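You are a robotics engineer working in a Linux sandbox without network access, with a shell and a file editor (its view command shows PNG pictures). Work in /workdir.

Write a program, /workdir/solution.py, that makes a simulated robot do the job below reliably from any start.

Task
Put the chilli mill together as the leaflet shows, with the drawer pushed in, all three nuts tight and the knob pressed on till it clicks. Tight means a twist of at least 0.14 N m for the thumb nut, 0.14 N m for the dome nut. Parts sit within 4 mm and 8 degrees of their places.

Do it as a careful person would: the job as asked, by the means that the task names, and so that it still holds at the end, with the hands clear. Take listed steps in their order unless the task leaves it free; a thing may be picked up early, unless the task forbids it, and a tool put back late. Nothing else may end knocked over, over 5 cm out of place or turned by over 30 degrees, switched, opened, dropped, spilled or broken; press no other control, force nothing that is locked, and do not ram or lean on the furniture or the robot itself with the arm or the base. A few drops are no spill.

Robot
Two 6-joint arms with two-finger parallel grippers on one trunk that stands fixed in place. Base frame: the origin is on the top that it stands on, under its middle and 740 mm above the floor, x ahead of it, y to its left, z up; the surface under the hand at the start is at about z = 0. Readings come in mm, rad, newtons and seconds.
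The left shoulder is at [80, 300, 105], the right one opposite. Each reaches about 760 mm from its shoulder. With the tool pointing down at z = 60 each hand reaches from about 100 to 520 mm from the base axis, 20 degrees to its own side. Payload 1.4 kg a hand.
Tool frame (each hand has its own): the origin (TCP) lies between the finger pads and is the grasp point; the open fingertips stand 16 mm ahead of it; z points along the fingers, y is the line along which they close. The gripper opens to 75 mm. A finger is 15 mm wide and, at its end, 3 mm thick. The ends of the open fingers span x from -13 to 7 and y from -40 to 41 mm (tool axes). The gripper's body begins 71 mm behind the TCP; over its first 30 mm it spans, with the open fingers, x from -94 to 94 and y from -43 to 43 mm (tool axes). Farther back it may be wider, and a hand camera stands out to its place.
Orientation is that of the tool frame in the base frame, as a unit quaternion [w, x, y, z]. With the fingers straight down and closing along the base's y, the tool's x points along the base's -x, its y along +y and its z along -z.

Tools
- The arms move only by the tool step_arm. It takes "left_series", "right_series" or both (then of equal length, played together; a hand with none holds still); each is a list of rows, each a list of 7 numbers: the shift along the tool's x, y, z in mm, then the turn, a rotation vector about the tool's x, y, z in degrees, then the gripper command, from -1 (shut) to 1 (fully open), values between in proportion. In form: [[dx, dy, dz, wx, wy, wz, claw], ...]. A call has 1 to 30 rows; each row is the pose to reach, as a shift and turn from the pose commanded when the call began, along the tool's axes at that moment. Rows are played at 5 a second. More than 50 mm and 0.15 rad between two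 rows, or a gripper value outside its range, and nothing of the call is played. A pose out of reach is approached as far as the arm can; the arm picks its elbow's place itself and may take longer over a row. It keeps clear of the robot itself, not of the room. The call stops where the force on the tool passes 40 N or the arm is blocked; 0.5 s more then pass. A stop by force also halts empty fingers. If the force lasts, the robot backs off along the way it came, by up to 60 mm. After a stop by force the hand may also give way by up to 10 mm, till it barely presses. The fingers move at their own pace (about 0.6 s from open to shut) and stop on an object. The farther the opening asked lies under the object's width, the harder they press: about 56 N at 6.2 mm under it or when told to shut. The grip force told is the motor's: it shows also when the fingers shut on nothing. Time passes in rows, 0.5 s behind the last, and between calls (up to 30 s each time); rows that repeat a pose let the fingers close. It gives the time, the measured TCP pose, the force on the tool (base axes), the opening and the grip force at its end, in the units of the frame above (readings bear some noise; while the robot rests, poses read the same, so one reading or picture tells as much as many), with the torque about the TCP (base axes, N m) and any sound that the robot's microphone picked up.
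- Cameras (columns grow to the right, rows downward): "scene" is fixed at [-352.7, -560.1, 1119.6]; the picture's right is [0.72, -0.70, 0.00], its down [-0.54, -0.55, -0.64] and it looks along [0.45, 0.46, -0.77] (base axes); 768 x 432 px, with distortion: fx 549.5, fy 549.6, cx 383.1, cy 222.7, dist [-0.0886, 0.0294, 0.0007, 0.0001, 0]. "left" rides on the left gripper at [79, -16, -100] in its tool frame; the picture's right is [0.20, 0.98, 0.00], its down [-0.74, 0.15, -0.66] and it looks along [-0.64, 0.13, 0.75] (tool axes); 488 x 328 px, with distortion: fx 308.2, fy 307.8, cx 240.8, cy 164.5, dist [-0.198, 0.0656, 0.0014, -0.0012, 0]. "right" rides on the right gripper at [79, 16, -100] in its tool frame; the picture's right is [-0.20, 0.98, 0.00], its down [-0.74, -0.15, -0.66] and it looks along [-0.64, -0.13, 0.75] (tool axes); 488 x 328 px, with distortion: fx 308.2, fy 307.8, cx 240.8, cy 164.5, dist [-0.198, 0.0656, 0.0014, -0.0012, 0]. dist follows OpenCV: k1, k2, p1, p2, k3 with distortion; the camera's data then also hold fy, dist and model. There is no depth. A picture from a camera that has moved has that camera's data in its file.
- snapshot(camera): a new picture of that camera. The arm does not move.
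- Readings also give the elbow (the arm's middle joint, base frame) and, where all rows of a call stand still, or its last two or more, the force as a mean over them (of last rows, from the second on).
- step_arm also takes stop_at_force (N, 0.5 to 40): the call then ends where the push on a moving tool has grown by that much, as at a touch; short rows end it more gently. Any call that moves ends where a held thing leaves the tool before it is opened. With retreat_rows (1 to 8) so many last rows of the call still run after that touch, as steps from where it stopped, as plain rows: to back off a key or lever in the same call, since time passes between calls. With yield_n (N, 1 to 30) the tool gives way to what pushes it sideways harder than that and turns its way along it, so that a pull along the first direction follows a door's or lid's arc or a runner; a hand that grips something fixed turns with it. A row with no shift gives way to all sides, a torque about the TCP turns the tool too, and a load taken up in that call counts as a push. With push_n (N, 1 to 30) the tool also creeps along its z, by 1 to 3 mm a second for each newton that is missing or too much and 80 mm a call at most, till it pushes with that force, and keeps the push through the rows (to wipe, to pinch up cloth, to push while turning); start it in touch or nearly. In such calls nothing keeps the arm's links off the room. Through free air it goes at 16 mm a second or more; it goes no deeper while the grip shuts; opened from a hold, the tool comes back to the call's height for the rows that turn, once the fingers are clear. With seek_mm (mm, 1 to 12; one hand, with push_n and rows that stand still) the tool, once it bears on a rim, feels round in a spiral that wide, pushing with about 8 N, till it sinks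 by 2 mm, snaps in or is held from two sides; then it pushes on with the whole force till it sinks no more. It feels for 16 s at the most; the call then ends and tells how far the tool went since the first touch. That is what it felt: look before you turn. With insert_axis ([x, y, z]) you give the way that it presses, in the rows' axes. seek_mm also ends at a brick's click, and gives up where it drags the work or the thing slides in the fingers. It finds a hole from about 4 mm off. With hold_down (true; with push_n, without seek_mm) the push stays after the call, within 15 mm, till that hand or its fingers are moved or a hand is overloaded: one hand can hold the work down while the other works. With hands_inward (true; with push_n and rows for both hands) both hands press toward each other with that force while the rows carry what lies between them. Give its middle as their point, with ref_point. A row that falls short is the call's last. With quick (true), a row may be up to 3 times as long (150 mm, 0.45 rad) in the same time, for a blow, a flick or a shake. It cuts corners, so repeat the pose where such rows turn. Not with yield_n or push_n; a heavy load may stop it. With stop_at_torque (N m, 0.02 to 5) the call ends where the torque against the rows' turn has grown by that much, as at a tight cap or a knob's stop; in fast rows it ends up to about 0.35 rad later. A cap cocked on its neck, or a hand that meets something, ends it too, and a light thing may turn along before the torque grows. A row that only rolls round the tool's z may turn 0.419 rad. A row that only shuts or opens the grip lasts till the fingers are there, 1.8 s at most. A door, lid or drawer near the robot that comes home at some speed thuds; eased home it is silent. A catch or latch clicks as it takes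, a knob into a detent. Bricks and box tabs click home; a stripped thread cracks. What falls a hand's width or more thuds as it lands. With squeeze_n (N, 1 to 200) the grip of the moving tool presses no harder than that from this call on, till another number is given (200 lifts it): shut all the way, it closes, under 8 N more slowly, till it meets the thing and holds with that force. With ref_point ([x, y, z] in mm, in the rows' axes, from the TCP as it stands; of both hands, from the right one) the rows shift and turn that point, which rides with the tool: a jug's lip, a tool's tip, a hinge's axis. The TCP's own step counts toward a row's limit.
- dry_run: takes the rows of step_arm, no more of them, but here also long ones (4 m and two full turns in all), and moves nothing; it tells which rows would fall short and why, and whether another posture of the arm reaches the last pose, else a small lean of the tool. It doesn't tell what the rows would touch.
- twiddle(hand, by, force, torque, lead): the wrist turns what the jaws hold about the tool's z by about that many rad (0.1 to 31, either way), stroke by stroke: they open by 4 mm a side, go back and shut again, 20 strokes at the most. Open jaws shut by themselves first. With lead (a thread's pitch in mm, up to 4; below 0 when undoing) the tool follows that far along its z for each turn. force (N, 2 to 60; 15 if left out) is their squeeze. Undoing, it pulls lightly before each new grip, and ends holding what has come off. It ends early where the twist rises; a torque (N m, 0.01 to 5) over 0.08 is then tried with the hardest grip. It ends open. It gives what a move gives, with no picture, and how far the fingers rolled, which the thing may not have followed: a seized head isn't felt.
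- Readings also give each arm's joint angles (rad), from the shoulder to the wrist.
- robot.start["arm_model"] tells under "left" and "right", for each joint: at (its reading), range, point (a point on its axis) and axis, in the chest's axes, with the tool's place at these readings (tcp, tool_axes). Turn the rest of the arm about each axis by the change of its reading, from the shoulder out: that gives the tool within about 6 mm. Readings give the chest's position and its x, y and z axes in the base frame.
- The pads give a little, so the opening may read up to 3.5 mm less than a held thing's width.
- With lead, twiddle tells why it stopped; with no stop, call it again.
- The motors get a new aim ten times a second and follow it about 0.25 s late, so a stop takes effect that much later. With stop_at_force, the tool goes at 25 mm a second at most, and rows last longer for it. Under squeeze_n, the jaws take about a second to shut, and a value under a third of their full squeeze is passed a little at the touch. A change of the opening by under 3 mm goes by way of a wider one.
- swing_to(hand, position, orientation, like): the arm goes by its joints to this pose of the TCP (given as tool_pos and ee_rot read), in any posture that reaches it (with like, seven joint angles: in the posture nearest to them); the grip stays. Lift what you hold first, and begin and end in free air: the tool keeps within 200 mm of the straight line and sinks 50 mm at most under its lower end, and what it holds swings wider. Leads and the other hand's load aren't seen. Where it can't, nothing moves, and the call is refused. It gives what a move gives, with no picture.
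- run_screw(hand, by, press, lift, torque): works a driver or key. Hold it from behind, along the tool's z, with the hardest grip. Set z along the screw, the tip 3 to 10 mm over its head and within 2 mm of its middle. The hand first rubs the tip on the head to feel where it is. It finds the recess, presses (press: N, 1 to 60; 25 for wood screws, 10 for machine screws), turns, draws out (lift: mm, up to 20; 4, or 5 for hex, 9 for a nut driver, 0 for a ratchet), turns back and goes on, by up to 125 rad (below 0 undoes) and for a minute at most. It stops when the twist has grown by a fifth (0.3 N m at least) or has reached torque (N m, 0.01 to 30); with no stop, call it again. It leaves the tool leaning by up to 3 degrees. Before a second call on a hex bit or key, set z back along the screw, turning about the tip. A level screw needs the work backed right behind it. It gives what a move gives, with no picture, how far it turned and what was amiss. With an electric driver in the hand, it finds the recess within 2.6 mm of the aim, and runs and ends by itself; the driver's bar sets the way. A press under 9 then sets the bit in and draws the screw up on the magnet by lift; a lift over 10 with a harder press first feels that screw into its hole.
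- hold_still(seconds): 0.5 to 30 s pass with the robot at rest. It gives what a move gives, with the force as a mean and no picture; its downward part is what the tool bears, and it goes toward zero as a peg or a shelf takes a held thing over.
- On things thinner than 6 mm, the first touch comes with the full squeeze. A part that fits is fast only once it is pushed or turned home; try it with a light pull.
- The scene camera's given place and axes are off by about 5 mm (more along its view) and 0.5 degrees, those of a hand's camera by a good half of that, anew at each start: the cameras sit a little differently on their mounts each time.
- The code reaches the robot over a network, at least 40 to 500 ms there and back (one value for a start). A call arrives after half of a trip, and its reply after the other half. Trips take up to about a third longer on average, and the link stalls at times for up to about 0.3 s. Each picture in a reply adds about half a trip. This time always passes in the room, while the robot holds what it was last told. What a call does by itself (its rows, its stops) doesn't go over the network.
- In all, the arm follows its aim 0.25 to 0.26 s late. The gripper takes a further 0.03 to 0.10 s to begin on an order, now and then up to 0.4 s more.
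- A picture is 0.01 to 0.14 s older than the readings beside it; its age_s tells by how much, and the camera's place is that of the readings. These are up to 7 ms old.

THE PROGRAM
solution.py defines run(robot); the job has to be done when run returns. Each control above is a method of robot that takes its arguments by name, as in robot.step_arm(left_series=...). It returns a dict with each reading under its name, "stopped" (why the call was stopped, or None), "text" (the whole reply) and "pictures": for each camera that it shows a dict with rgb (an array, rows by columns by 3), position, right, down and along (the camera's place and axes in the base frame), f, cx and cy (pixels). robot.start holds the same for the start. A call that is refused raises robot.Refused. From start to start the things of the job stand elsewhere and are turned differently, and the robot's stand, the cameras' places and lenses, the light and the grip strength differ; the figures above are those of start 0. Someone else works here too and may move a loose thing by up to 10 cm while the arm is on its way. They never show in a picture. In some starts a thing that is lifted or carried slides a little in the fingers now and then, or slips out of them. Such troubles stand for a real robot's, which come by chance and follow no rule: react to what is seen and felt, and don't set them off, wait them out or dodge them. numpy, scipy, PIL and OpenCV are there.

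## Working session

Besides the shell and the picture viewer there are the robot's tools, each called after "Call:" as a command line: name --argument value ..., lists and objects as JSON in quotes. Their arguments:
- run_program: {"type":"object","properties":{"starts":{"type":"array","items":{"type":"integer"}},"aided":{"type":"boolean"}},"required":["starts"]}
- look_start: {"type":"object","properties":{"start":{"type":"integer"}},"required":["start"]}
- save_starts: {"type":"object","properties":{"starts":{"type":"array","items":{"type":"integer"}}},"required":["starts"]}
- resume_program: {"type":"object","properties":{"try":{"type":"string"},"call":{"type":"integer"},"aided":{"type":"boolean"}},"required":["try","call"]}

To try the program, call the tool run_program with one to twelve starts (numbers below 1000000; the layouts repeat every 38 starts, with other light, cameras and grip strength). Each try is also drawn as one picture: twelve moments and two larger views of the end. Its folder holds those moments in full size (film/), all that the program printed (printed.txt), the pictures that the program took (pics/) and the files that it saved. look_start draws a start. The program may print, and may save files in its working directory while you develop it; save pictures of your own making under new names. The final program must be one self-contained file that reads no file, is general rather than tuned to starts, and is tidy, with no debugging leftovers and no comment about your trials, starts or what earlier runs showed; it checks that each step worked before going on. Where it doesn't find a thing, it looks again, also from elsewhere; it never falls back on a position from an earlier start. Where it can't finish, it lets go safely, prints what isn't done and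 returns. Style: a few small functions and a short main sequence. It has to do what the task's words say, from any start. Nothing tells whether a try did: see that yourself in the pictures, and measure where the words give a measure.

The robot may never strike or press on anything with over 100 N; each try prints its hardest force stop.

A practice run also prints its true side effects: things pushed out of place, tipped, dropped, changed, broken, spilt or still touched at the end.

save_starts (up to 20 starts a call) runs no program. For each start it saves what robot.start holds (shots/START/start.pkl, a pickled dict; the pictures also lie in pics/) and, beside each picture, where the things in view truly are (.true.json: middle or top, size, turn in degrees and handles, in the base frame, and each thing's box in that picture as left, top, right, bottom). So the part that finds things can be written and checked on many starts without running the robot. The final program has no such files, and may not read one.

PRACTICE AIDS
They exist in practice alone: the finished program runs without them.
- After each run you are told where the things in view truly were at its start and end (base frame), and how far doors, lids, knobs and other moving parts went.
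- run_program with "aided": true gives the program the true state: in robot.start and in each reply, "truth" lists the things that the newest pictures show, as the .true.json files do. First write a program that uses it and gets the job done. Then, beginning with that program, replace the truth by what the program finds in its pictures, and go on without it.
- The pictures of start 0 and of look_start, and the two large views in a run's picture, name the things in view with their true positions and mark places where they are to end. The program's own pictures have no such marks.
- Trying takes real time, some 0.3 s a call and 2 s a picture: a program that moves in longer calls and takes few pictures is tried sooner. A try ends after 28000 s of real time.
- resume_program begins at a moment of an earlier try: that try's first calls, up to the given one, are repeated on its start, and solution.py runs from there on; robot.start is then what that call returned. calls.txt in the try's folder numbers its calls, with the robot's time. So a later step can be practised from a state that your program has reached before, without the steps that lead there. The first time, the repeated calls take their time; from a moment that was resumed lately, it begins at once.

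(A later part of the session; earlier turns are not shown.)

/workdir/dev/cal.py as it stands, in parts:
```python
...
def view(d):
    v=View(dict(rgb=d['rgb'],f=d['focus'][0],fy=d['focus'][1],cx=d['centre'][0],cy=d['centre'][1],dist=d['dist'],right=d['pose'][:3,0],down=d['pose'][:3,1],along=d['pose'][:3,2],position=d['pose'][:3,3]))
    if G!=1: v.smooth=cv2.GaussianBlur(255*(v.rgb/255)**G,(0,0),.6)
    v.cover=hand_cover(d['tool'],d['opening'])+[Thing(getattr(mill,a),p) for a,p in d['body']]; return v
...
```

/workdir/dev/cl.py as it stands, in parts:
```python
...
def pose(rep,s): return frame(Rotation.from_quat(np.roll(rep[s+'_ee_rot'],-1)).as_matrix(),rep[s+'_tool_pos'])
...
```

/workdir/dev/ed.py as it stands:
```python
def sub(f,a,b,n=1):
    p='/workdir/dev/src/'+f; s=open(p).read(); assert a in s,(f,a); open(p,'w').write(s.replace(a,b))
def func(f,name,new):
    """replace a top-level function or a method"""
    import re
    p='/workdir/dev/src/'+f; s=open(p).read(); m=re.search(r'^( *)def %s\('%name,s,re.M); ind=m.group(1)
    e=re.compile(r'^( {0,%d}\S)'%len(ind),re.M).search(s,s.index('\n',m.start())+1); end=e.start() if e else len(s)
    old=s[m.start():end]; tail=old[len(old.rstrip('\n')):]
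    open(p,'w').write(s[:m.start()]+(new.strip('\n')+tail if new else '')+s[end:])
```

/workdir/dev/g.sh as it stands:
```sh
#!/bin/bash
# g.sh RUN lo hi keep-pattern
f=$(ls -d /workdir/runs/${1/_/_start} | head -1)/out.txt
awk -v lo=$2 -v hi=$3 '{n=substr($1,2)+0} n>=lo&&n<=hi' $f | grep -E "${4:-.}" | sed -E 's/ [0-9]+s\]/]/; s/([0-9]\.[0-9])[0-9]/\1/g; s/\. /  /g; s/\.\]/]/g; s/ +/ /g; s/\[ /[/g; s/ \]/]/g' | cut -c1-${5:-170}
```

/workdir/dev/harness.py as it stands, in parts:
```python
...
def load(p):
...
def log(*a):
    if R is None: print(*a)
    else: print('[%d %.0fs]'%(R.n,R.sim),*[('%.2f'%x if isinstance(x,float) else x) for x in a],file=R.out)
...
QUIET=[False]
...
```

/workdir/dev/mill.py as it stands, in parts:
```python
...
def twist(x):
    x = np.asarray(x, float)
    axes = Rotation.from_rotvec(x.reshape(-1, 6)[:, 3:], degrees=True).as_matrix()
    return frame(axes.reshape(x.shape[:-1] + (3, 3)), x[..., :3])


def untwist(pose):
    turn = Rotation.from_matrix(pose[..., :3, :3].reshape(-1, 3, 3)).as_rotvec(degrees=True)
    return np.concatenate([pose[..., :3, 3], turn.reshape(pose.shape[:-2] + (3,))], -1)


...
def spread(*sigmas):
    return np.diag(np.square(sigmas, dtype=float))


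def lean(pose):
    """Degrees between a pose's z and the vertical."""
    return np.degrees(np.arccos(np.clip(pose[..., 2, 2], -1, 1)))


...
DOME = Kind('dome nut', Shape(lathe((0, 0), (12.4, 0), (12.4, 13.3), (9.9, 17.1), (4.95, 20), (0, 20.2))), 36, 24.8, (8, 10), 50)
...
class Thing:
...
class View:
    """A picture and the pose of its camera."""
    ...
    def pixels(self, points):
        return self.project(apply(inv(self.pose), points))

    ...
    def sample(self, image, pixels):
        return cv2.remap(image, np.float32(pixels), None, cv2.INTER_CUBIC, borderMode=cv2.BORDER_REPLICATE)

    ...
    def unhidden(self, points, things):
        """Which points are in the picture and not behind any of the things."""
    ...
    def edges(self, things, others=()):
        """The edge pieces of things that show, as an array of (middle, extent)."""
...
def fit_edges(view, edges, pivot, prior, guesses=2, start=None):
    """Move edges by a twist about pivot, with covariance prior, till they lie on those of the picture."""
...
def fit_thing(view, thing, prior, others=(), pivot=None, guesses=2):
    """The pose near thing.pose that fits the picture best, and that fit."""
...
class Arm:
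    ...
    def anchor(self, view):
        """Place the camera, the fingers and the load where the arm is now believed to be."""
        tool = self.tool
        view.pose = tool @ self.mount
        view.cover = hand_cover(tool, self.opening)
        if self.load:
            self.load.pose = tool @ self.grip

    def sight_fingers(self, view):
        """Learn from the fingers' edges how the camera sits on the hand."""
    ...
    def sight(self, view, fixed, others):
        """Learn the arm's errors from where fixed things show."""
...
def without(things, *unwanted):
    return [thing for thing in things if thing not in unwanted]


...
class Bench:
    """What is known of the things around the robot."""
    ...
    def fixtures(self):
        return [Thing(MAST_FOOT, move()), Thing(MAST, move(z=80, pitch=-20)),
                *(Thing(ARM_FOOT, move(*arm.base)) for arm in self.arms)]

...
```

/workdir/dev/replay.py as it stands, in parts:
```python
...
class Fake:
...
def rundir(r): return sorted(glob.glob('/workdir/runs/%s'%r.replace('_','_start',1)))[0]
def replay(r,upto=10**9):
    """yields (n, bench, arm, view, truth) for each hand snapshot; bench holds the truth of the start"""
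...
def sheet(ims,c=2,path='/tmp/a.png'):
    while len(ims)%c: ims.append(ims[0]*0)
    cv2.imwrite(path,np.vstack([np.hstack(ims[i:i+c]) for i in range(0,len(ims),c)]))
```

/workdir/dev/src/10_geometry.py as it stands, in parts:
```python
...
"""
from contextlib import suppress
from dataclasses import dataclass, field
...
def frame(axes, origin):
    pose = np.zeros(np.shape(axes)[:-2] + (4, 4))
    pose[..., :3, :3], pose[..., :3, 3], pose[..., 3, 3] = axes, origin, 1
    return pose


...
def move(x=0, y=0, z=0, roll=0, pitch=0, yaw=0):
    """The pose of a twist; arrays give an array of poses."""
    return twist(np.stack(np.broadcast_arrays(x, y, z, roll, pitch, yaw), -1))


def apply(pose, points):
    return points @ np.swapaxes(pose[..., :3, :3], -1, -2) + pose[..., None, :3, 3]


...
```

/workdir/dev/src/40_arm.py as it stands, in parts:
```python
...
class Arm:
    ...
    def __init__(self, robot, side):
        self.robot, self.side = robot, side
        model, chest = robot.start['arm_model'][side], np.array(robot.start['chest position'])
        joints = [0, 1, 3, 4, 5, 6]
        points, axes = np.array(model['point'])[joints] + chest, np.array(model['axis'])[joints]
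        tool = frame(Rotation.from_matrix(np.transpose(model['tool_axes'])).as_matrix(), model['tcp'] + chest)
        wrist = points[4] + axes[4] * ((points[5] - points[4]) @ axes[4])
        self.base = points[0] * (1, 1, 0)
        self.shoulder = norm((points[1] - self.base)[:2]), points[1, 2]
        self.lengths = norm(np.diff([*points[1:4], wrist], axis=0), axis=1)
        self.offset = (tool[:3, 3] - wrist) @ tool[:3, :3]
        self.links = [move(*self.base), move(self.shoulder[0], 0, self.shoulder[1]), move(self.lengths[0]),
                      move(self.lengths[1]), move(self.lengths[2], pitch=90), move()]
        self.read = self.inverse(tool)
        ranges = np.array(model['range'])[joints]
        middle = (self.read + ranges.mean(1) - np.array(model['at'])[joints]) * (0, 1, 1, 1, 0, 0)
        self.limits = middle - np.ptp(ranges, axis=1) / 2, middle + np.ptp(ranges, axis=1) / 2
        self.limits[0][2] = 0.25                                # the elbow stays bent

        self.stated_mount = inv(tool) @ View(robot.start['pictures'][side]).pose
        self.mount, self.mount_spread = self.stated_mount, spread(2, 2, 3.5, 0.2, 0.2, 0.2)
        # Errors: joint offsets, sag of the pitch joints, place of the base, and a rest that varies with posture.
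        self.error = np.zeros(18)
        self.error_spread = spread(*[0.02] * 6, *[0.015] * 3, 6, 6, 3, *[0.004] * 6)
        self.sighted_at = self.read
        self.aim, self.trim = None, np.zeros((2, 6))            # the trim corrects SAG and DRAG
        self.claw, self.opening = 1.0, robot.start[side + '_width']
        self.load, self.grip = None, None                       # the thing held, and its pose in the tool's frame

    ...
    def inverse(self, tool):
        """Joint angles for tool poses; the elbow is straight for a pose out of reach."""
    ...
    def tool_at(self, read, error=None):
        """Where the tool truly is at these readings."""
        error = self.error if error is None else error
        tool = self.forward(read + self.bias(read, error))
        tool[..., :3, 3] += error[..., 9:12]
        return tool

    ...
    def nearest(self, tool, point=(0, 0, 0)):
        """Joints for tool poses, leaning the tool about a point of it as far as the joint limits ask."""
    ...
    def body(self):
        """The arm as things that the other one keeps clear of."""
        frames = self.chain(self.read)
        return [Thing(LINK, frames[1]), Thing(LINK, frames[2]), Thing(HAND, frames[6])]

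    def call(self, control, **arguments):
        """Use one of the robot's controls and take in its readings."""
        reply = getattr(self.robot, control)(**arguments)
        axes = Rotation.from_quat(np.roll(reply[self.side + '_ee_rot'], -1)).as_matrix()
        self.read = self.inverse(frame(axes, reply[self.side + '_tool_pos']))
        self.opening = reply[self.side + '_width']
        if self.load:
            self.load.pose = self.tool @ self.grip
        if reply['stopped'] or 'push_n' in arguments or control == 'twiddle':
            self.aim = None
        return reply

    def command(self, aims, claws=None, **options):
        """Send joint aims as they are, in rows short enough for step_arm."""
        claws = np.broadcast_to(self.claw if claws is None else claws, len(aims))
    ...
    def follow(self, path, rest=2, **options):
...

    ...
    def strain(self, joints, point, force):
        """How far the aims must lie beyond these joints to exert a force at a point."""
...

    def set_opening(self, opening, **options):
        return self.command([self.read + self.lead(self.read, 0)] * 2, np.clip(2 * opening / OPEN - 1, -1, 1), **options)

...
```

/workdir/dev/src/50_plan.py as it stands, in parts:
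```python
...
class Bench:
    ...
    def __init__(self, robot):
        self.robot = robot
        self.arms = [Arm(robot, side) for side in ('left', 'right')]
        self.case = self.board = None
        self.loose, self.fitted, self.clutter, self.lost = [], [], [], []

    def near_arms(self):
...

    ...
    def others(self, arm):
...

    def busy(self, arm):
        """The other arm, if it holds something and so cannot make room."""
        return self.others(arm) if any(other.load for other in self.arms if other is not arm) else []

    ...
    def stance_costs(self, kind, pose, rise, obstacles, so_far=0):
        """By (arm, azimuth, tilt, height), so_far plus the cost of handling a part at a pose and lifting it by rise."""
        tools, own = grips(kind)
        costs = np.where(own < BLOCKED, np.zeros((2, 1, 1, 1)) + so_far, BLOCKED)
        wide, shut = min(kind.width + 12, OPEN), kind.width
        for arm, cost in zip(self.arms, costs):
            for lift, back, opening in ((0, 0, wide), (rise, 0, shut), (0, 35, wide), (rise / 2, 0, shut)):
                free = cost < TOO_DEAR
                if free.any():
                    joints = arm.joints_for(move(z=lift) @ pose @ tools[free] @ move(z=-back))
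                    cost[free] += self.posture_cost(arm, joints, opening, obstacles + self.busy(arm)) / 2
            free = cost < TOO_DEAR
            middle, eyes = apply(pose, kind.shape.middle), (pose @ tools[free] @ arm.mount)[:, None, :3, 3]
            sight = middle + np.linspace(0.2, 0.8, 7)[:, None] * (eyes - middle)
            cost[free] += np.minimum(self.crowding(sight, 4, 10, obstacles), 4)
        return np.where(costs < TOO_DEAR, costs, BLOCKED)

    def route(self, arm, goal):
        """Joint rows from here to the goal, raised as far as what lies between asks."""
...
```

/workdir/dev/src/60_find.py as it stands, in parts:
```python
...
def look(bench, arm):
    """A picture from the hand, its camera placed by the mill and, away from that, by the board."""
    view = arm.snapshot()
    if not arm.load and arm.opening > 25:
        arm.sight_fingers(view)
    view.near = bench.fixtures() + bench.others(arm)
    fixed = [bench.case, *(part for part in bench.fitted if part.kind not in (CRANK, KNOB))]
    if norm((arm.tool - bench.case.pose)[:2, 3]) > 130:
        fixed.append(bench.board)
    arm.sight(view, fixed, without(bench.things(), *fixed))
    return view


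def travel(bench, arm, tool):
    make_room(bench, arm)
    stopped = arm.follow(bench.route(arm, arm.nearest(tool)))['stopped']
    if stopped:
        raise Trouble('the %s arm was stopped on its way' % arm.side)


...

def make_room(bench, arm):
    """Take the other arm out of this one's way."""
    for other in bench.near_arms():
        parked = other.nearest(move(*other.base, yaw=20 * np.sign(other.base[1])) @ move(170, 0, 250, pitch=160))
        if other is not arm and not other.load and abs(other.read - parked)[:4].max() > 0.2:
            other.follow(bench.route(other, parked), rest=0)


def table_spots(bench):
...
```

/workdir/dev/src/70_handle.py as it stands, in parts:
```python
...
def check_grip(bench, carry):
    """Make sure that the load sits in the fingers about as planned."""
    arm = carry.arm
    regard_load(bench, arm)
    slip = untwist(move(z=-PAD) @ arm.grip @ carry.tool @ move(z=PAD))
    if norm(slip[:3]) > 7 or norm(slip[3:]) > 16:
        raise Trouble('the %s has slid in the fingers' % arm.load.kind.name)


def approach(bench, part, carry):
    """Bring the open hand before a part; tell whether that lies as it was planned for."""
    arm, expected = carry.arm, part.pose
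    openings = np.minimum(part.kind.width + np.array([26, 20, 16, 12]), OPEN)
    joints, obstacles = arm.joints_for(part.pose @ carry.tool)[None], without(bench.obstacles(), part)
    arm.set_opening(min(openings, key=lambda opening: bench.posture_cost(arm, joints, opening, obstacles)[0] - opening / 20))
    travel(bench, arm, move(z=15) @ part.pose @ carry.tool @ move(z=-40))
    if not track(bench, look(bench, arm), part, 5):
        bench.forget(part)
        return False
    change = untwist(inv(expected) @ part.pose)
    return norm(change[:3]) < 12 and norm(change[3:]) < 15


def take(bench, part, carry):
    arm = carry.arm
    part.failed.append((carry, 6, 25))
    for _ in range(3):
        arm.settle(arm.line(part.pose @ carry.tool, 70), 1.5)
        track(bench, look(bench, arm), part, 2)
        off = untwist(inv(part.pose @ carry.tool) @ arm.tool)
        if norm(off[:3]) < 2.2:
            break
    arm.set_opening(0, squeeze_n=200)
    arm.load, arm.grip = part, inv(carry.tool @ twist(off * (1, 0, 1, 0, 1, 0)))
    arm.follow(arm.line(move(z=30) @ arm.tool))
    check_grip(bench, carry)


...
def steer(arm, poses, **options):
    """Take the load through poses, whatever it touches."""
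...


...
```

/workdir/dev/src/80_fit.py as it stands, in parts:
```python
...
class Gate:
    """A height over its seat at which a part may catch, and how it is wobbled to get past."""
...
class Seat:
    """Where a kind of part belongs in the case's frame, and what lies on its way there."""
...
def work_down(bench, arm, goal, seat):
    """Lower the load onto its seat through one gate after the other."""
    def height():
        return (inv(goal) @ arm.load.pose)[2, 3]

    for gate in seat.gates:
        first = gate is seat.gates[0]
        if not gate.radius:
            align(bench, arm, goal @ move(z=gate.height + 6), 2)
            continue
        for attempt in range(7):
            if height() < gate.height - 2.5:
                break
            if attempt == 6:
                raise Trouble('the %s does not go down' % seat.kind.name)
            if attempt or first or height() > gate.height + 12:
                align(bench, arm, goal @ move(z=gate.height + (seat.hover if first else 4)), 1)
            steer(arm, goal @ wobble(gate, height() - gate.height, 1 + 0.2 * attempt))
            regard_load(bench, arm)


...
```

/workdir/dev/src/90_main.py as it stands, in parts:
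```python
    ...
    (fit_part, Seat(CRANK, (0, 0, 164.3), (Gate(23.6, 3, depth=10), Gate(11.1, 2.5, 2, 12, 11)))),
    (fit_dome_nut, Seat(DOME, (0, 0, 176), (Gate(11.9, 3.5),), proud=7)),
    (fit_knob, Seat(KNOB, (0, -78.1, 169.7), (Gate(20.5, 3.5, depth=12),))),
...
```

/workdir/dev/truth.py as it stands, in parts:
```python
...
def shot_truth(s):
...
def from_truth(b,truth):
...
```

View /workdir/runs/018_start19/film.png

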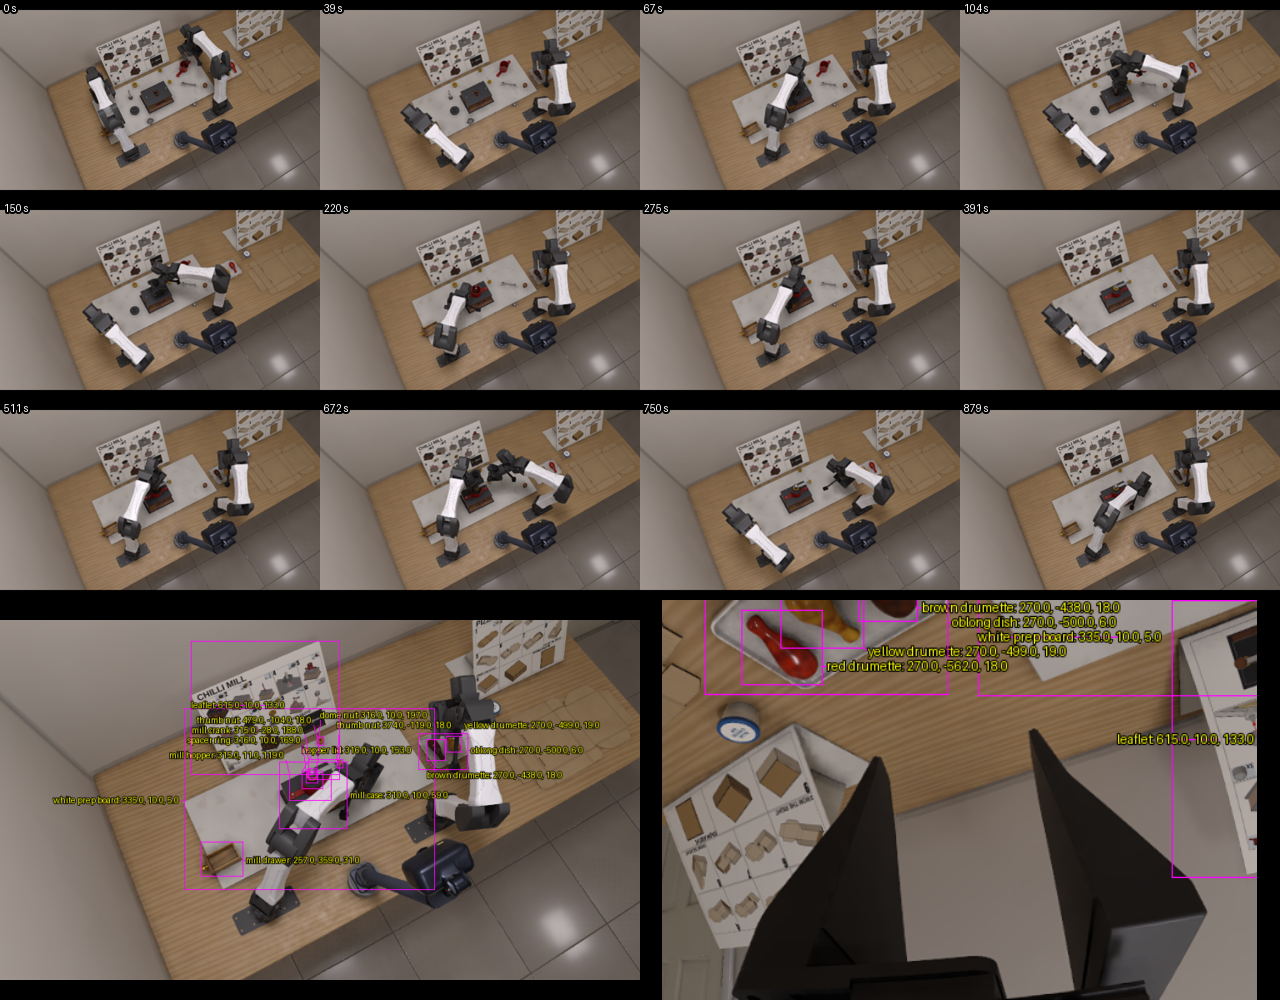

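```bash
cd /workdir/dev; cat > /tmp/e.py <<'E'
import sys; sys.path.insert(0,'/workdir/dev')
from ed import *
func('40_arm.py','call','''
    def call(self, control, **arguments):
        """Use one of the robot's controls and take in its readings; a stop cancels the aims of both arms."""
        reply = getattr(self.robot, control)(**arguments)
        axes = Rotation.from_quat(np.roll(reply[self.side + '_ee_rot'], -1)).as_matrix()
        self.read = self.inverse(frame(axes, reply[self.side + '_tool_pos']))
        self.opening = reply[self.side + '_width']
        self.heard += re.findall('heard: (.*)', reply['text'])
        if self.load:
            self.load.pose = self.tool @ self.grip
        if reply['stopped']:
            self.aim = self.twin.aim = None
        return reply
''')
sub('10_geometry.py','from contextlib','import re\nfrom contextlib')
sub('40_arm.py',"        self.robot, self.side = robot, side\n","        self.robot, self.side, self.twin, self.heard = robot, side, None, []\n")
sub('50_plan.py',"        self.case = self.board = None\n","        self.arms[0].twin, self.arms[1].twin = self.arms[::-1]\n        self.case = self.board = None\n")
func('50_plan.py','others','')
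func('50_plan.py','busy','')
sub('50_plan.py','self.busy(arm)','(arm.twin.body() if arm.twin.load else [])')
sub('50_plan.py','self.others(arm)','arm.twin.body()')
sub('60_find.py','bench.others(arm)','arm.twin.body()')
sub('70_handle.py','bench.others(arm)','arm.twin.body()')
sub('50_plan.py','(0, 35, wide)','(12, 38, wide)')
sub('70_handle.py','''    travel(bench, arm, move(z=15) @ part.pose @ carry.tool @ move(z=-40))''','''    part.failed.append((carry, 6, 25))
    travel(bench, arm, move(z=12) @ part.pose @ carry.tool @ move(z=-38))''')
sub('70_handle.py','''    arm = carry.arm
    part.failed.append((carry, 6, 25))
''','''    arm = carry.arm
''')
sub('70_handle.py','''    return norm(change[:3]) < 12 and norm(change[3:]) < 15''','''    if norm(change[:3]) > 12 or norm(change[3:]) > 15:
        part.failed.clear()
    return bool(part.failed)''')
func('60_find.py','make_room','''
def make_room(bench, arm):
    """Take the other arm out of this one's way."""
    other = arm.twin
    parked = other.nearest(move(*other.base, yaw=55 * np.sign(other.base[1])) @ move(170, 0, 250, pitch=160))
    if other in bench.near_arms() and not other.load and abs(other.read - parked)[:4].max() > 0.2:
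        other.follow(bench.route(other, parked), rest=0)
''')
func('80_fit.py','wobble','''
def wobble(gate, above, vigour, skid):
    """Poses over the seat that come down on a gate and circle there, low side first, making up for the skid."""
    fall = np.arange(above, 2, -3)[1:]
    row = np.arange(-len(fall), 30)
    angle = row * np.pi / (5 if gate.tilt else 3)
    radius = gate.radius * np.interp(row, (2, 6, 20, 28), (0, 0.6, 1, 0)) * vigour
    tilt = gate.tilt * np.interp(row, (2, 5, 18, 27), (0, 1, 1, 0))
    x, y = np.outer(skid, np.interp(row, (0, 4, 22, 29), (0, -3, -3.5, 0))) + radius * [np.cos(angle), np.sin(angle)]
    z = np.r_[fall, np.interp(range(30), (0, 4, 22, 29), (1, -3.5, -4, -gate.depth - 3))]
    return move(x, y, gate.height + z, -tilt * np.sin(angle), tilt * np.cos(angle),
                gate.turn * radius / gate.radius * np.sin(row * np.pi / 7))
''')
sub('80_fit.py','''            steer(arm, goal @ wobble(gate, height() - gate.height, 1 + 0.2 * attempt))''','''            skid = (arm.skid(arm.load.pose[:3, 3]) @ goal[:3, :3])[:2]
            steer(arm, goal @ wobble(gate, height() - gate.height, 1 + 0.2 * attempt, skid))''')
sub('40_arm.py','''    def set_opening(''','''    def skid(self, point):
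        """How a point of the hand gives way for each mm that it is pushed up."""
        yielded = self.tool_at(self.read + self.strain(self.read, point, (0, 0, 0.1)))
        shift = apply(yielded @ inv(self.tool), point)[0] - point
        return shift / shift[2]

    def set_opening(''')
sub('90_main.py','Seat(DOME, (0, 0, 176), (Gate(11.9, 3.5),), proud=7)','Seat(DOME, (0, 0, 177), (Gate(10.9, 3.5),), proud=6)')
E
python /tmp/e.py; python build.py; grep -h -o 'heard: .*' ../runs/018*/out.txt | sort | uniq -c; ./g.sh 018_19 240 262 '.' 200; python - <<'E'
import sys; sys.path.insert(0,'/workdir/dev')
from replay import *
ims=[]
for r in ('018_26','018_21'):
    for n,b,a,v,t in replay(r,18): ims.append(v.rgb[::-1,::-1,::-1].astype(np.uint8))
sheet(ims,3)
E
ls ../runs
```

```text
      2 heard: pop
      1 heard: snap
[240] settle 5 miss [-0.6 -1.0 -0.1] slack 0.2
[241] sight right s54 l833 [0.3 -2.4 0.1 0.1 -0.0 0.5]
[241] fit crank s15 l988 [0.8 0.0 0.0 0.4 0.6 0.5] at [313.2 8.4 202.6] lean 0.8 yaw 0.1
[241] fit crank s35 l1100 [-3.0 0.1 4.2 -2.2 6.0 -3.5] at [314.6 12.5 200.9] lean 6.2 yaw 5.0
[241] fit crank s35 l1096 [-8.7 -0.3 -2.8 -1.4 6.8 -3.1] at [315.2 12.4 200.0] lean 7.1 yaw 4.2
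[241] fit crank s14 l1000 [-7.7 0.2 -4.0 -1.2 7.2 -2.0] at [313.6 9.9 190.7] lean 7.5 yaw 3.2
[241] fit crank s11 l386 [3.8 -0.0 -1.4 0.6 2.5 1.0] at [311.7 3.6 172.4] lean 2.7 yaw -0.5
[241] fit crank s21 l1186 [0.4 -0.2 0.0 1.3 -7.7 1.8] at [312.8 6.5 203.0] lean 12.5 yaw -1.5
[241] fit crank s10 l1152 [-0.9 0.0 -2.7 -0.1 -0.1 -0.0] at [312.1 5.2 196.6] lean 20.1 yaw 0.9
[241] fit crank s8 l1113 [-0.3 -0.1 -2.0 -1.3 4.3 -1.7] at [311.4 2.7 186.1] lean 24.5 yaw 3.0
[241] fit crank s5 l1067 [-3.2 -0.3 -3.0 -4.1 12.5 -7.0] at [311.2 -1.7 179.7] lean 32.7 yaw 9.2
[241] fit crank s13 l849 [-8.6 -0.1 -3.7 -0.7 -1.8 -1.4] at [316.8 18.2 211.3] lean 21.7 yaw 2.4
[241] fit crank s10 l897 [-10.9 -0.0 -9.1 -1.7 4.5 -3.0] at [315.7 15.9 206.8] lean 15.3 yaw 4.2
[241] fit crank s10 l632 [-10.2 -0.1 -11.7 -0.6 1.6 -1.3] at [315.6 14.8 198.8] lean 18.2 yaw 2.2
[241] fit crank s9 l130 [5.1 0.1 2.7 -0.0 1.5 0.1] at [313.0 8.8 168.6] lean 18.2 yaw 0.6
[241] fit crank s8 l962 [0.5 0.2 0.4 -1.1 0.0 -1.0] at [310.8 1.5 205.7] lean 45.3 yaw 2.5
[241] fit crank s4 l957 [0.1 0.0 -4.6 0.1 6.7 0.3] at [309.4 -2.3 201.3] lean 52.0 yaw 0.5
[241] fit crank s11 l877 [-7.6 -0.1 -2.8 -0 7.6 -0.0] at [311.6 3.3 193.8] lean 52.8 yaw 0.9
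[241] fit crank s9 l874 [-10.3 0.2 -4.5 -0.0 12.6 0.9] at [309.9 0.8 188.1] lean 57.9 yaw 0.3
[241] fit crank s9 l599 [-5.7 -0.0 -5.9 1.0 -0.1 1.8] at [317.2 18.3 214.2] lean 44.9 yaw -1.4
[241] fit crank s10 l512 [-3.0 -0.0 2.0 1.4 1.9 2.6] at [317.5 19.2 195.7] lean 42.8 yaw -2.3
[241] fit crank s9 l501 [-9.0 -0.3 -3.9 0.1 -2.4 -0.4] at [318.9 23.0 194.5] lean 47.2 yaw 1.1
[241] fit crank s10 l296 [6.0 0.2 1.0 -0.1 4.2 0.1] at [313.3 9.5 171.8] lean 40.6 yaw 0.6
[241] load crank [-0.8 2.5 190.9 -5.7 2.4 4.9] spindle[316 10 137] y-92 t0 crank[321 -30 216] y-79 t1
[246] settle 5 miss [0.2 0.3 0.7] slack 0.4
[247] sight right s56 l755 [-0.1 1.1 0.7 -0.1 0.0 0.0]
[247] fit crank s37 l1103 [-0.4 0.1 1.4 -0.7 -2.0 -2.3] at [319.1 9.9 203.0] lean 2.2 yaw 2.0
[247] fit crank s52 l1219 [5.5 -0.4 -6.1 -2.8 -3.3 -3.4] at [315.5 1.6 205.8] lean 3.3 yaw 4.1
[247] load crank [0.0 -8.3 195.8 3.0 -1.2 4.1] spindle[316 10 137] y-92 t0 crank[320 -36 215] y-84 t6
[249] settle 2 miss [-0.2 0.2 0.6] slack 0.3
[250] sight right s56 l796 [-0.1 -0.6 -0.4 -0.0 -0.1 0.0]
[250] fit crank s55 l1214 [-0.6 -0.0 0.5 -0.9 -0.9 -0.4] at [316.6 11.6 202.5] lean 1.1 yaw 0.9
[250] load crank [1.1 1.6 192.5 1.0 -0.1 0.8] spindle[316 10 137] y-92 t0 crank[318 -26 214] y-88 t3
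[251] settle 1 miss [0.1 0.2 0.2] slack 0.3
[252] sight right s56 l828 [0.3 -0.3 0.3 0.0 0.1 -0.0]
[252] fit crank s62 l1209 [-0.2 -0.1 0.5 -0.1 -1.1 -1] at [317.0 10.8 202.9] lean 1.6 yaw 0.9
[252] load crank [1.5 0.8 192.9 1.0 -1.2 0.9] spindle[316 10 137] y-92 t0 crank[318 -28 215] y-89 t2
[255] sight right s54 l1112 [-0.7 -0.6 -0.3 -0.0 -0.1 0.0]
[255] fit crank s65 l1179 [0.0 -0.1 0.1 0.3 -0.1 -0.0] at [315.7 9.9 182.0] lean 0.6 yaw -0.2
[255] load crank [0.2 -0.0 172.0 -0.6 0.0 -0.2] spindle[316 10 137] y-92 t0 crank[316 -28 195] y-90 t0
[257] let go [294.3 -19.3 224.7]
[258] sight right s60 l951 [1.2 -1.5 0.1 0.0 0.1 0.1]
[258] fit crank s28 l862 [-0.5 -1.5 0.7 1.1 -1.6 -0.0] at [315.3 8.6 175.7] lean 2.0 yaw -0.0
[258] fit crank s27 l857 [-2.1 -2.5 1.9 0.4 -1.6 -1.2] at [314.6 7.5 176.5] lean 1.7 yaw -1.3
[258] TROUBLE the crank is not seen on its seat
[260] NEW crank [315.0 -29.9 184.9]
[260] plan ['crank'] -> left 1.0 tilt 30 az -60
[261] text: every row is in reach
003_start0
004_start3
005_start3
006_start3
007_start3
008_start2
008_start3
009_start3
010_start2
010_start3
010_start41
011_start11
011_start19
011_start2
011_start20
011_start29
011_start3
011_start32
011_start4
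011_start6
011_start7
011_start8
011_start9
012_start11
012_start19
012_start2
012_start20
012_start29
012_start3
012_start4
012_start6
012_start7
012_start8
013_start10
013_start11
013_start2
013_start29
013_start3
013_start4
013_start6
013_start8
014_start12
014_start14
014_start16
014_start17
014_start18
014_start21
014_start23
014_start24
014_start28
014_start5
015_start0
015_start11
015_start17
015_start18
015_start2
015_start24
015_start5
015_start8
016_start10
016_start19
016_start26
016_start3
016_start33
016_start4
017_start12
017_start17
017_start18
017_start3
018_start14
018_start19
018_start21
018_start26
018_start4
```

View /tmp/a.png

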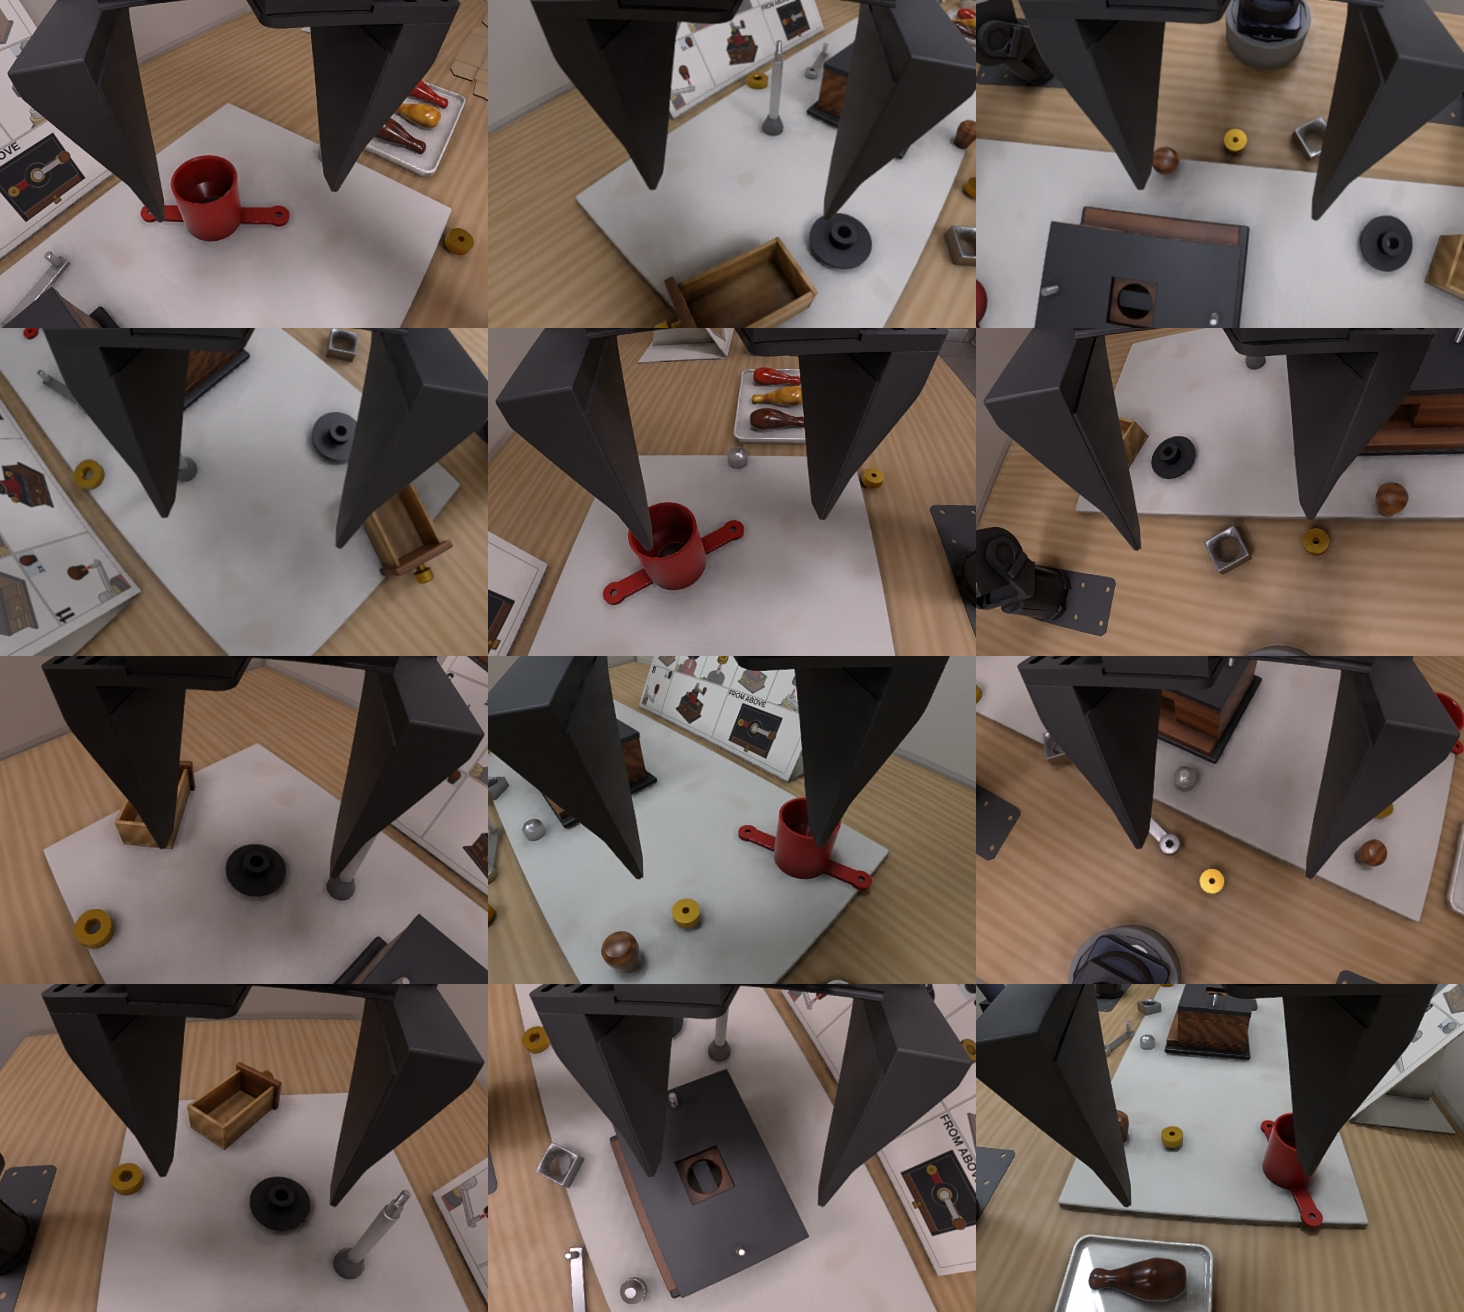

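```bash
cd /workdir/dev; export OPENBLAS_NUM_THREADS=1; cat > sweeps.py <<'E'
import sys; sys.path.insert(0,'/workdir/dev')
from replay import *
H.QUIET[0]=True; H.log=lambda *a: None
def sweep_views(r,most=99,setup=None):
    """bench (true parts in b.true) and calibrated views of the sweep at the start of a run"""
    views=[]; true={}; upto=10**9
    for l in open(rundir(r)+'/out.txt'):
        if 'STEP' in l or 'plan' in l: upto=int(l[1:].split()[0]); break
    for n,b,a,v,t in replay(r,upto):
        if not views:
            b.true=b.loose; b.loose=[]; b.clutter=[]; b.true_case=b.case
            if setup: setup(b)
        a.anchor(v); a.sight_fingers(v); v.near=b.fixtures()+a.twin.body(); v.fit=a.sight(v,[b.case,b.board],[]); v.n=n; v.side=a.side; views.append(v)
        class B: clutter=[]
        q=B(); from_truth(q,t)
        b.true+=[p for p in q.loose if not any(o.kind is p.kind and norm(o.middle-p.middle)<15 for o in b.true)]
        if len(views)>=most: break
    return b,views
RUNS=[os.path.basename(p).replace('start','') for k in ('014','015','016','018') for p in sorted(glob.glob('/workdir/runs/%s_*'%k))]
E
cat > /tmp/t.py <<'E'
import sys; sys.path.insert(0,'/workdir/dev')
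from sweeps import *
import collections,pickle
T=collections.defaultdict(list)
for r in RUNS:
    b,views=sweep_views(r,7)
    for v in views:
        x,y=np.meshgrid(np.arange(-150,151,15),np.arange(-370,371,15)); p=apply(b.board.pose,np.c_[x.ravel(),y.ravel(),np.full(x.size,10)])
        p=p[v.unhidden(p,[b.case,*v.cover,*v.near])]
        if len(p)<10: continue
        w=np.median(v.sample(v.smooth,v.pixels(p)[None])[0],0)
        for t in b.true:
            if lean(t.pose)>1: continue
            pose,f=fit_thing(v,t,spread(3,3,1,.5,.5,2),[b.case,*b.true])
            pts=apply(pose,t.shape.points); seen=v.unhidden(pts,[b.case,*v.cover,*v.near,*without(b.true,t)])
            if seen.mean()<.7 or norm(t.middle-v.pose[:3,3])>520: continue
            c=np.log((v.sample(v.smooth,v.pixels(pts[seen])[None])[0].clip(0)+8)/(w+8))
            T[t.kind.name].append((*np.median(np.c_[c[:,0]-c[:,1],c[:,2]-c[:,1],c[:,1]],0),f.support,f.length))
for k,v in T.items():
    v=np.array(v); print('%-12s'%k,len(v),*[np.percentile(v[:,i],[0,10,50,90,100]) for i in range(4)],np.median(v[:,4]).round())
E
time python /tmp/t.py
```

```text
Traceback (most recent call last):
  File "/tmp/t.py", line 6, in <module>
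    b,views=sweep_views(r,7)
            ~~~~~~~~~~~^^^^^
  File "/workdir/dev/sweeps.py", line 18, in sweep_views
    return b,views
           ^
UnboundLocalError: cannot access local variable 'b' where it is not associated with a value

real	0m46.219s
user	0m42.518s
sys	0m0.519s
```

```bash
cd /workdir/dev; export OPENBLAS_NUM_THREADS=1; sed -i "s/for k in ('014','015','016','018')/for k in ('014','015','018')/" sweeps.py; grep -c sight ../runs/01[67]*/out.txt | head -20; for r in ../runs/01[5678]*; do echo $r $(grep -m1 -E 'STEP|plan' $r/out.txt | cut -c1-40); done; time python /tmp/t.py
```

```text
../runs/016_start10/out.txt:45
../runs/016_start19/out.txt:60
../runs/016_start26/out.txt:47
../runs/016_start3/out.txt:69
../runs/016_start33/out.txt:37
../runs/016_start4/out.txt:82
../runs/017_start12/out.txt:0
../runs/017_start17/out.txt:0
../runs/017_start18/out.txt:0
../runs/017_start3/out.txt:0
../runs/015_start0
../runs/015_start11 [18 34s] plan ['spindle'] -> left 0.1 ti
../runs/015_start17 [19 50s] plan ['drawer'] -> right 0.2 ti
../runs/015_start18 [18 41s] plan ['spindle'] -> left 0.2 ti
../runs/015_start2 [18 30s] plan ['spindle'] -> left 0.0 ti
../runs/015_start24 [18 33s] plan ['drawer'] -> left 0.1 til
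../runs/015_start5 [18 35s] plan ['hopper'] -> right 0.2 ti
../runs/015_start8 [18 32s] plan ['spindle'] -> left 0.1 ti
../runs/016_start10 [17 38s] STEP 1 spindle
../runs/016_start19 [18 30s] STEP 1 spindle
../runs/016_start26 [17 36s] STEP 1 spindle
../runs/016_start3 [18 28s] STEP 1 spindle
../runs/016_start33 [17 34s] STEP 1 spindle
../runs/016_start4 [18 34s] STEP 1 spindle
../runs/017_start12
../runs/017_start17
../runs/017_start18
../runs/017_start3
../runs/018_start14 [18 43s] STEP 1 spindle
../runs/018_start19 [18 33s] STEP 1 spindle
../runs/018_start21 [18 43s] STEP 1 spindle
../runs/018_start26 [17 39s] STEP 1 spindle
../runs/018_start4 [18 40s] STEP 1 spindleTraceback (most recent call last):
  File "/tmp/t.py", line 6, in <module>
    b,views=sweep_views(r,7)
            ~~~~~~~~~~~^^^^^
  File "/workdir/dev/sweeps.py", line 18, in sweep_views
    return b,views
           ^
UnboundLocalError: cannot access local variable 'b' where it is not associated with a value

real	0m40.664s
user	0m38.519s
sys	0m0.327s
```

```bash
cd /workdir/dev; export OPENBLAS_NUM_THREADS=1; sed -i "s/for k in ('014','015','018')/for k in ('014','015','016','018')/; s/%k))\]/%k)) if not p.endswith('015_start0')]/" sweeps.py; time python /tmp/t.py
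```

```text
hopper       48 [0.86 0.9  0.99 1.09 1.14] [-0.08 -0.06 -0.04 -0.03 -0.01] [-1.7  -1.68 -1.44 -1.26 -1.16] [0.58 0.61 0.64 0.67 0.7 ] 801.0
thumb nut    85 [-0.01  0.2   0.24  0.28  0.32] [-1.21 -1.15 -1.07 -0.85 -0.15] [-1.01 -0.74 -0.46 -0.17  0.33] [0.23 0.63 0.71 0.78 0.91] 132.0
dome nut     48 [-0.    0.    0.02  0.1   0.11] [-0.12 -0.11 -0.01  0.01  0.01] [-0.64 -0.55 -0.44 -0.28 -0.25] [0.28 0.55 0.68 0.83 0.88] 82.0
drawer       40 [0.21 0.23 0.27 0.3  0.33] [-0.52 -0.42 -0.39 -0.33 -0.29] [-1.13 -1.07 -0.79 -0.68 -0.57] [0.51 0.58 0.63 0.68 0.71] 874.0
spacer ring  48 [0.02 0.17 0.24 0.26 0.27] [-1.13 -1.08 -0.97 -0.61 -0.01] [-0.83 -0.66 -0.51 -0.06  0.06] [0.11 0.61 0.72 0.78 0.85] 187.0
burr ring    43 [-0.02 -0.01  0.01  0.07  0.09] [-0.1  -0.06  0.01  0.02  0.04] [-0.87 -0.77 -0.61 -0.4  -0.31] [0.46 0.51 0.57 0.67 0.72] 279.0
spindle      40 [-0.01 -0.01 -0.    0.    0.01] [-0.01 -0.    0.    0.01  0.02] [-0.47 -0.41 -0.3  -0.2  -0.16] [0.2  0.55 0.63 0.68 0.8 ] 345.0
lid          49 [-0.03 -0.03 -0.01  0.    0.02] [0.01 0.02 0.06 0.08 0.09] [-1.75 -1.65 -1.42 -0.95  0.07] [-0.02  0.58  0.68  0.72  0.76] 413.0
crank        35 [-0.02 -0.    0.01  0.06  0.07] [-0.08 -0.06 -0.01  0.02  0.03] [-0.68 -0.62 -0.46 -0.21 -0.09] [0.39 0.5  0.57 0.69 0.73] 393.0
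knob         51 [0.16 0.25 0.3  0.35 0.36] [-0.37 -0.3  -0.22 -0.17 -0.14] [-1.11 -1.   -0.88 -0.76 -0.46] [0.06 0.57 0.68 0.74 0.8 ] 159.0
real	1m46.878s
user	1m44.067s
sys	0m0.691s
```

```bash
cd /workdir/dev; export OPENBLAS_NUM_THREADS=1; cat > /tmp/c.py <<'E'
import sys; sys.path.insert(0,'/workdir/dev')
from sweeps import *
import pickle,time
def find_mill(view):
    best=None
    for x in (220,400):
      for y in range(-600,601,100):
        case=Thing(CASE,move(x,y,BOARD_TOP)); pivot=move(x,y,BOARD_TOP)
        for sigma in (45,6):
            things=[Thing(CASE,pivot),Thing(BOARD,pivot@move(25,0,-BOARD_TOP))]
            fit=fit_edges(view,view.edges(things),pivot,spread(sigma,sigma,.1,.02,.02,1.5),guesses=1)
            pivot=pivot@twist(fit.twist)
        if best is None or fit.support*fit.length>best[0]: best=fit.support*fit.length,fit.support,pivot
    return best
for s in range(38):
    st=pickle.load(open(f'/workdir/shots/{s}/start.pkl','rb')); b=Bench(Fake(st)); from_truth(b,shot_truth(s))
    v=View(st['pictures']['scene']); v.near=b.fixtures()+b.arms[0].body()+b.arms[1].body()
    t=time.time(); e,su,P=find_mill(v); print(s,b.case.pose[:3,3],(b.board.pose-b.case.pose)[:3,3],'%.0f %.2f'%(e,su),untwist(inv(b.case.pose)@P),'%.1fs'%(time.time()-t))
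E
python /tmp/c.py
```

```text
0 [315.5  10.   10. ] [ 19.5   0.  -10. ] 938 0.56 [-11.27  -0.68  -0.03  -0.     0.     0.13] 5.0s
1 [265.5  10.   10. ] [ 19.5   0.  -10. ] 757 0.62 [ 4.98  0.63  0.01  0.    0.01 -0.23] 4.7s
2 [315.5  10.   10. ] [ 19.5   0.  -10. ] 1016 0.54 [-9.19  0.31  0.   -0.    0.   -0.43] 5.6s
3 [315.5  10.   10. ] [ 19.5   0.  -10. ] 855 0.56 [-11.54   2.73   0.01   0.     0.     0.87] 5.2s
4 [315.5 110.   10. ] [ 19.5   0.  -10. ] 994 0.64 [-6.95  7.07  0.02 -0.    0.01  0.27] 4.6s
5 [315.5 -40.   10. ] [ 19.5   0.  -10. ] 893 0.56 [-5.   -7.6  -0.01 -0.    0.01  0.49] 5.2s
6 [315.5  60.   10. ] [ 19.5   0.  -10. ] 937 0.57 [-10.02  18.93  -0.01  -0.     0.    -0.19] 5.9s
7 [315.5  10.   10. ] [ 19.5   0.  -10. ] 1065 0.60 [-10.84  -1.95  -0.02   0.     0.01  -0.44] 4.9s
8 [315.5  10.   10. ] [ 19.5   0.  -10. ] 1022 0.59 [ 2.52  5.59 -0.   -0.    0.01  0.38] 5.5s
9 [315.5  10.   10. ] [ 19.5   0.  -10. ] 861 0.62 [-9.    3.56 -0.02  0.01  0.01 -0.22] 4.6s
10 [315.5 110.   10. ] [ 19.5   0.  -10. ] 1198 0.59 [-7.68 -2.78 -0.06  0.01  0.01 -0.43] 4.9s
11 [315.5  10.   10. ] [ 19.5   0.  -10. ] 857 0.57 [-1.9  -3.13 -0.03  0.01  0.01  0.17] 4.9s
12 [315.5 -90.   10. ] [ 19.5   0.  -10. ] 1203 0.62 [-1.69  5.3  -0.   -0.    0.    0.47] 5.0s
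13 [315.5 110.   10. ] [ 19.5   0.  -10. ] 1157 0.55 [-4.85 13.27 -0.04 -0.    0.02  0.07] 5.6s
14 [315.5 110.   10. ] [ 19.5   0.  -10. ] 943 0.57 [-12.91  12.29   0.     0.     0.     0.02] 3.7s
15 [315.5  10.   10. ] [ 19.5   0.  -10. ] 1109 0.51 [-3.49 -6.74 -0.01 -0.    0.    0.18] 2.7s
16 [315.5 -90.   10. ] [ 19.5   0.  -10. ] 1082 0.66 [13.12 -5.16  0.03 -0.    0.01 -0.09] 5.5s
17 [315.5 -90.   10. ] [ 19.5   0.  -10. ] 1131 0.62 [-5.98  2.62 -0.03 -0.01  0.01  0.36] 5.3s
18 [315.5 -90.   10. ] [ 19.5   0.  -10. ] 962 0.62 [ 7.66  5.19 -0.    0.    0.01  0.5 ] 4.6s
19 [315.5  10.   10. ] [ 19.5   0.  -10. ] 1033 0.61 [-13.72   7.65  -0.01   0.     0.01  -0.29] 5.5s
20 [315.5  60.   10. ] [ 19.5   0.  -10. ] 1024 0.60 [-10.94  -1.61  -0.05   0.     0.01  -0.58] 5.1s
21 [315.5 110.   10. ] [ 19.5   0.  -10. ] 1083 0.64 [-6.5  -5.07 -0.05  0.01  0.01 -0.66] 5.0s
22 [315.5  10.   10. ] [ 19.5   0.  -10. ] 939 0.62 [-0.06 -6.64 -0.01 -0.    0.01  0.33] 5.3s
23 [315.5 110.   10. ] [ 19.5   0.  -10. ] 990 0.61 [-0.55 -3.77 -0.03  0.    0.01 -0.78] 5.0s
24 [315.5  60.   10. ] [ 19.5   0.  -10. ] 1128 0.58 [-4.75  6.79 -0.03  0.01  0.01 -0.77] 5.5s
25 [315.5  10.   10. ] [ 19.5   0.  -10. ] 1034 0.59 [ -9.36 -12.19   0.    -0.     0.01   1.11] 5.1s
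26 [315.5 -90.   10. ] [ 19.5   0.  -10. ] 1062 0.62 [-15.81   0.21  -0.04   0.     0.01   0.07] 5.4s
27 [315.5 410.   10. ] [ 19.5   0.  -10. ] 450 0.22 [ -86.2  -488.45    0.01   -0.     -0.     -0.88] 4.6s
28 [315.5 510.   10. ] [ 19.5   0.  -10. ] 999 0.63 [-10.49   8.18  -0.04  -0.     0.01   0.46] 4.9s
29 [315.5  10.   10. ] [ 19.5   0.  -10. ] 891 0.64 [ 1.52  1.48 -0.01  0.    0.01  0.18] 4.5s
30 [315.5 -40.   10. ] [ 19.5   0.  -10. ] 1247 0.60 [ 4.02 11.75  0.04  0.    0.01  0.77] 5.4s
31 [315.5  10.   10. ] [ 19.5   0.  -10. ] 1194 0.62 [ 6.58  5.03 -0.04  0.01  0.01 -0.43] 4.7s
32 [315.5  10.   10. ] [ 19.5   0.  -10. ] 1007 0.60 [ 1.89 -4.05  0.03 -0.    0.01 -0.34] 5.5s
33 [315.5 -90.   10. ] [ 19.5   0.  -10. ] 954 0.58 [-7.7   0.95  0.    0.    0.    0.6 ] 4.4s
34 [315.5 110.   10. ] [ 19.5   0.  -10. ] 1010 0.65 [ 2.29 -7.23 -0.01 -0.    0.01 -0.71] 4.3s
35 [315.5 110.   10. ] [ 19.5   0.  -10. ] 1123 0.63 [ 7.39 17.03 -0.02  0.01  0.01 -0.4 ] 5.3s
36 [315.5 -90.   10. ] [ 19.5   0.  -10. ] 1088 0.63 [  3.06 -10.04  -0.04  -0.01   0.01   0.5 ] 4.6s
37 [315.5 210.   10. ] [ 19.5   0.  -10. ] 1098 0.62 [-9.41  1.02 -0.05  0.    0.01 -0.59] 3.9s
```

```bash
cd /workdir/dev; export OPENBLAS_NUM_THREADS=1; sed -i 's/move(25,0/move(19.5,0/; s/range(38)/(27,28,1,15,0,3,26)/' /tmp/c.py; python /tmp/c.py; python - <<'E'
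import cv2,glob,numpy as np
ims=[cv2.imread(glob.glob(f'/workdir/shots/{s}/pics/*scene.png')[0]) for s in (27,28,1,37)]
cv2.imwrite('/tmp/a.png',np.vstack([np.hstack(ims[:2]),np.hstack(ims[2:])]))
E
```

```text
27 [315.5 410.   10. ] [ 19.5   0.  -10. ] 454 0.27 [  37.23 -750.92    0.01    0.      0.     -0.09] 4.4s
28 [315.5 510.   10. ] [ 19.5   0.  -10. ] 1100 0.70 [-7.89  8.3  -0.07 -0.    0.01  0.29] 4.0s
1 [265.5  10.   10. ] [ 19.5   0.  -10. ] 819 0.67 [ 8.8   0.49  0.04  0.   -0.   -0.29] 4.8s
15 [315.5  10.   10. ] [ 19.5   0.  -10. ] 1436 0.67 [-2.14 -6.76 -0.09  0.    0.01 -0.14] 4.7s
0 [315.5  10.   10. ] [ 19.5   0.  -10. ] 1085 0.64 [-10.12  -0.61  -0.04   0.     0.01   0.26] 3.4s
3 [315.5  10.   10. ] [ 19.5   0.  -10. ] 981 0.65 [-8.86  2.79 -0.04  0.    0.01  0.93] 3.7s
26 [315.5 -90.   10. ] [ 19.5   0.  -10. ] 1229 0.72 [-12.35   0.24  -0.07   0.     0.01  -0.03] 3.5s
```

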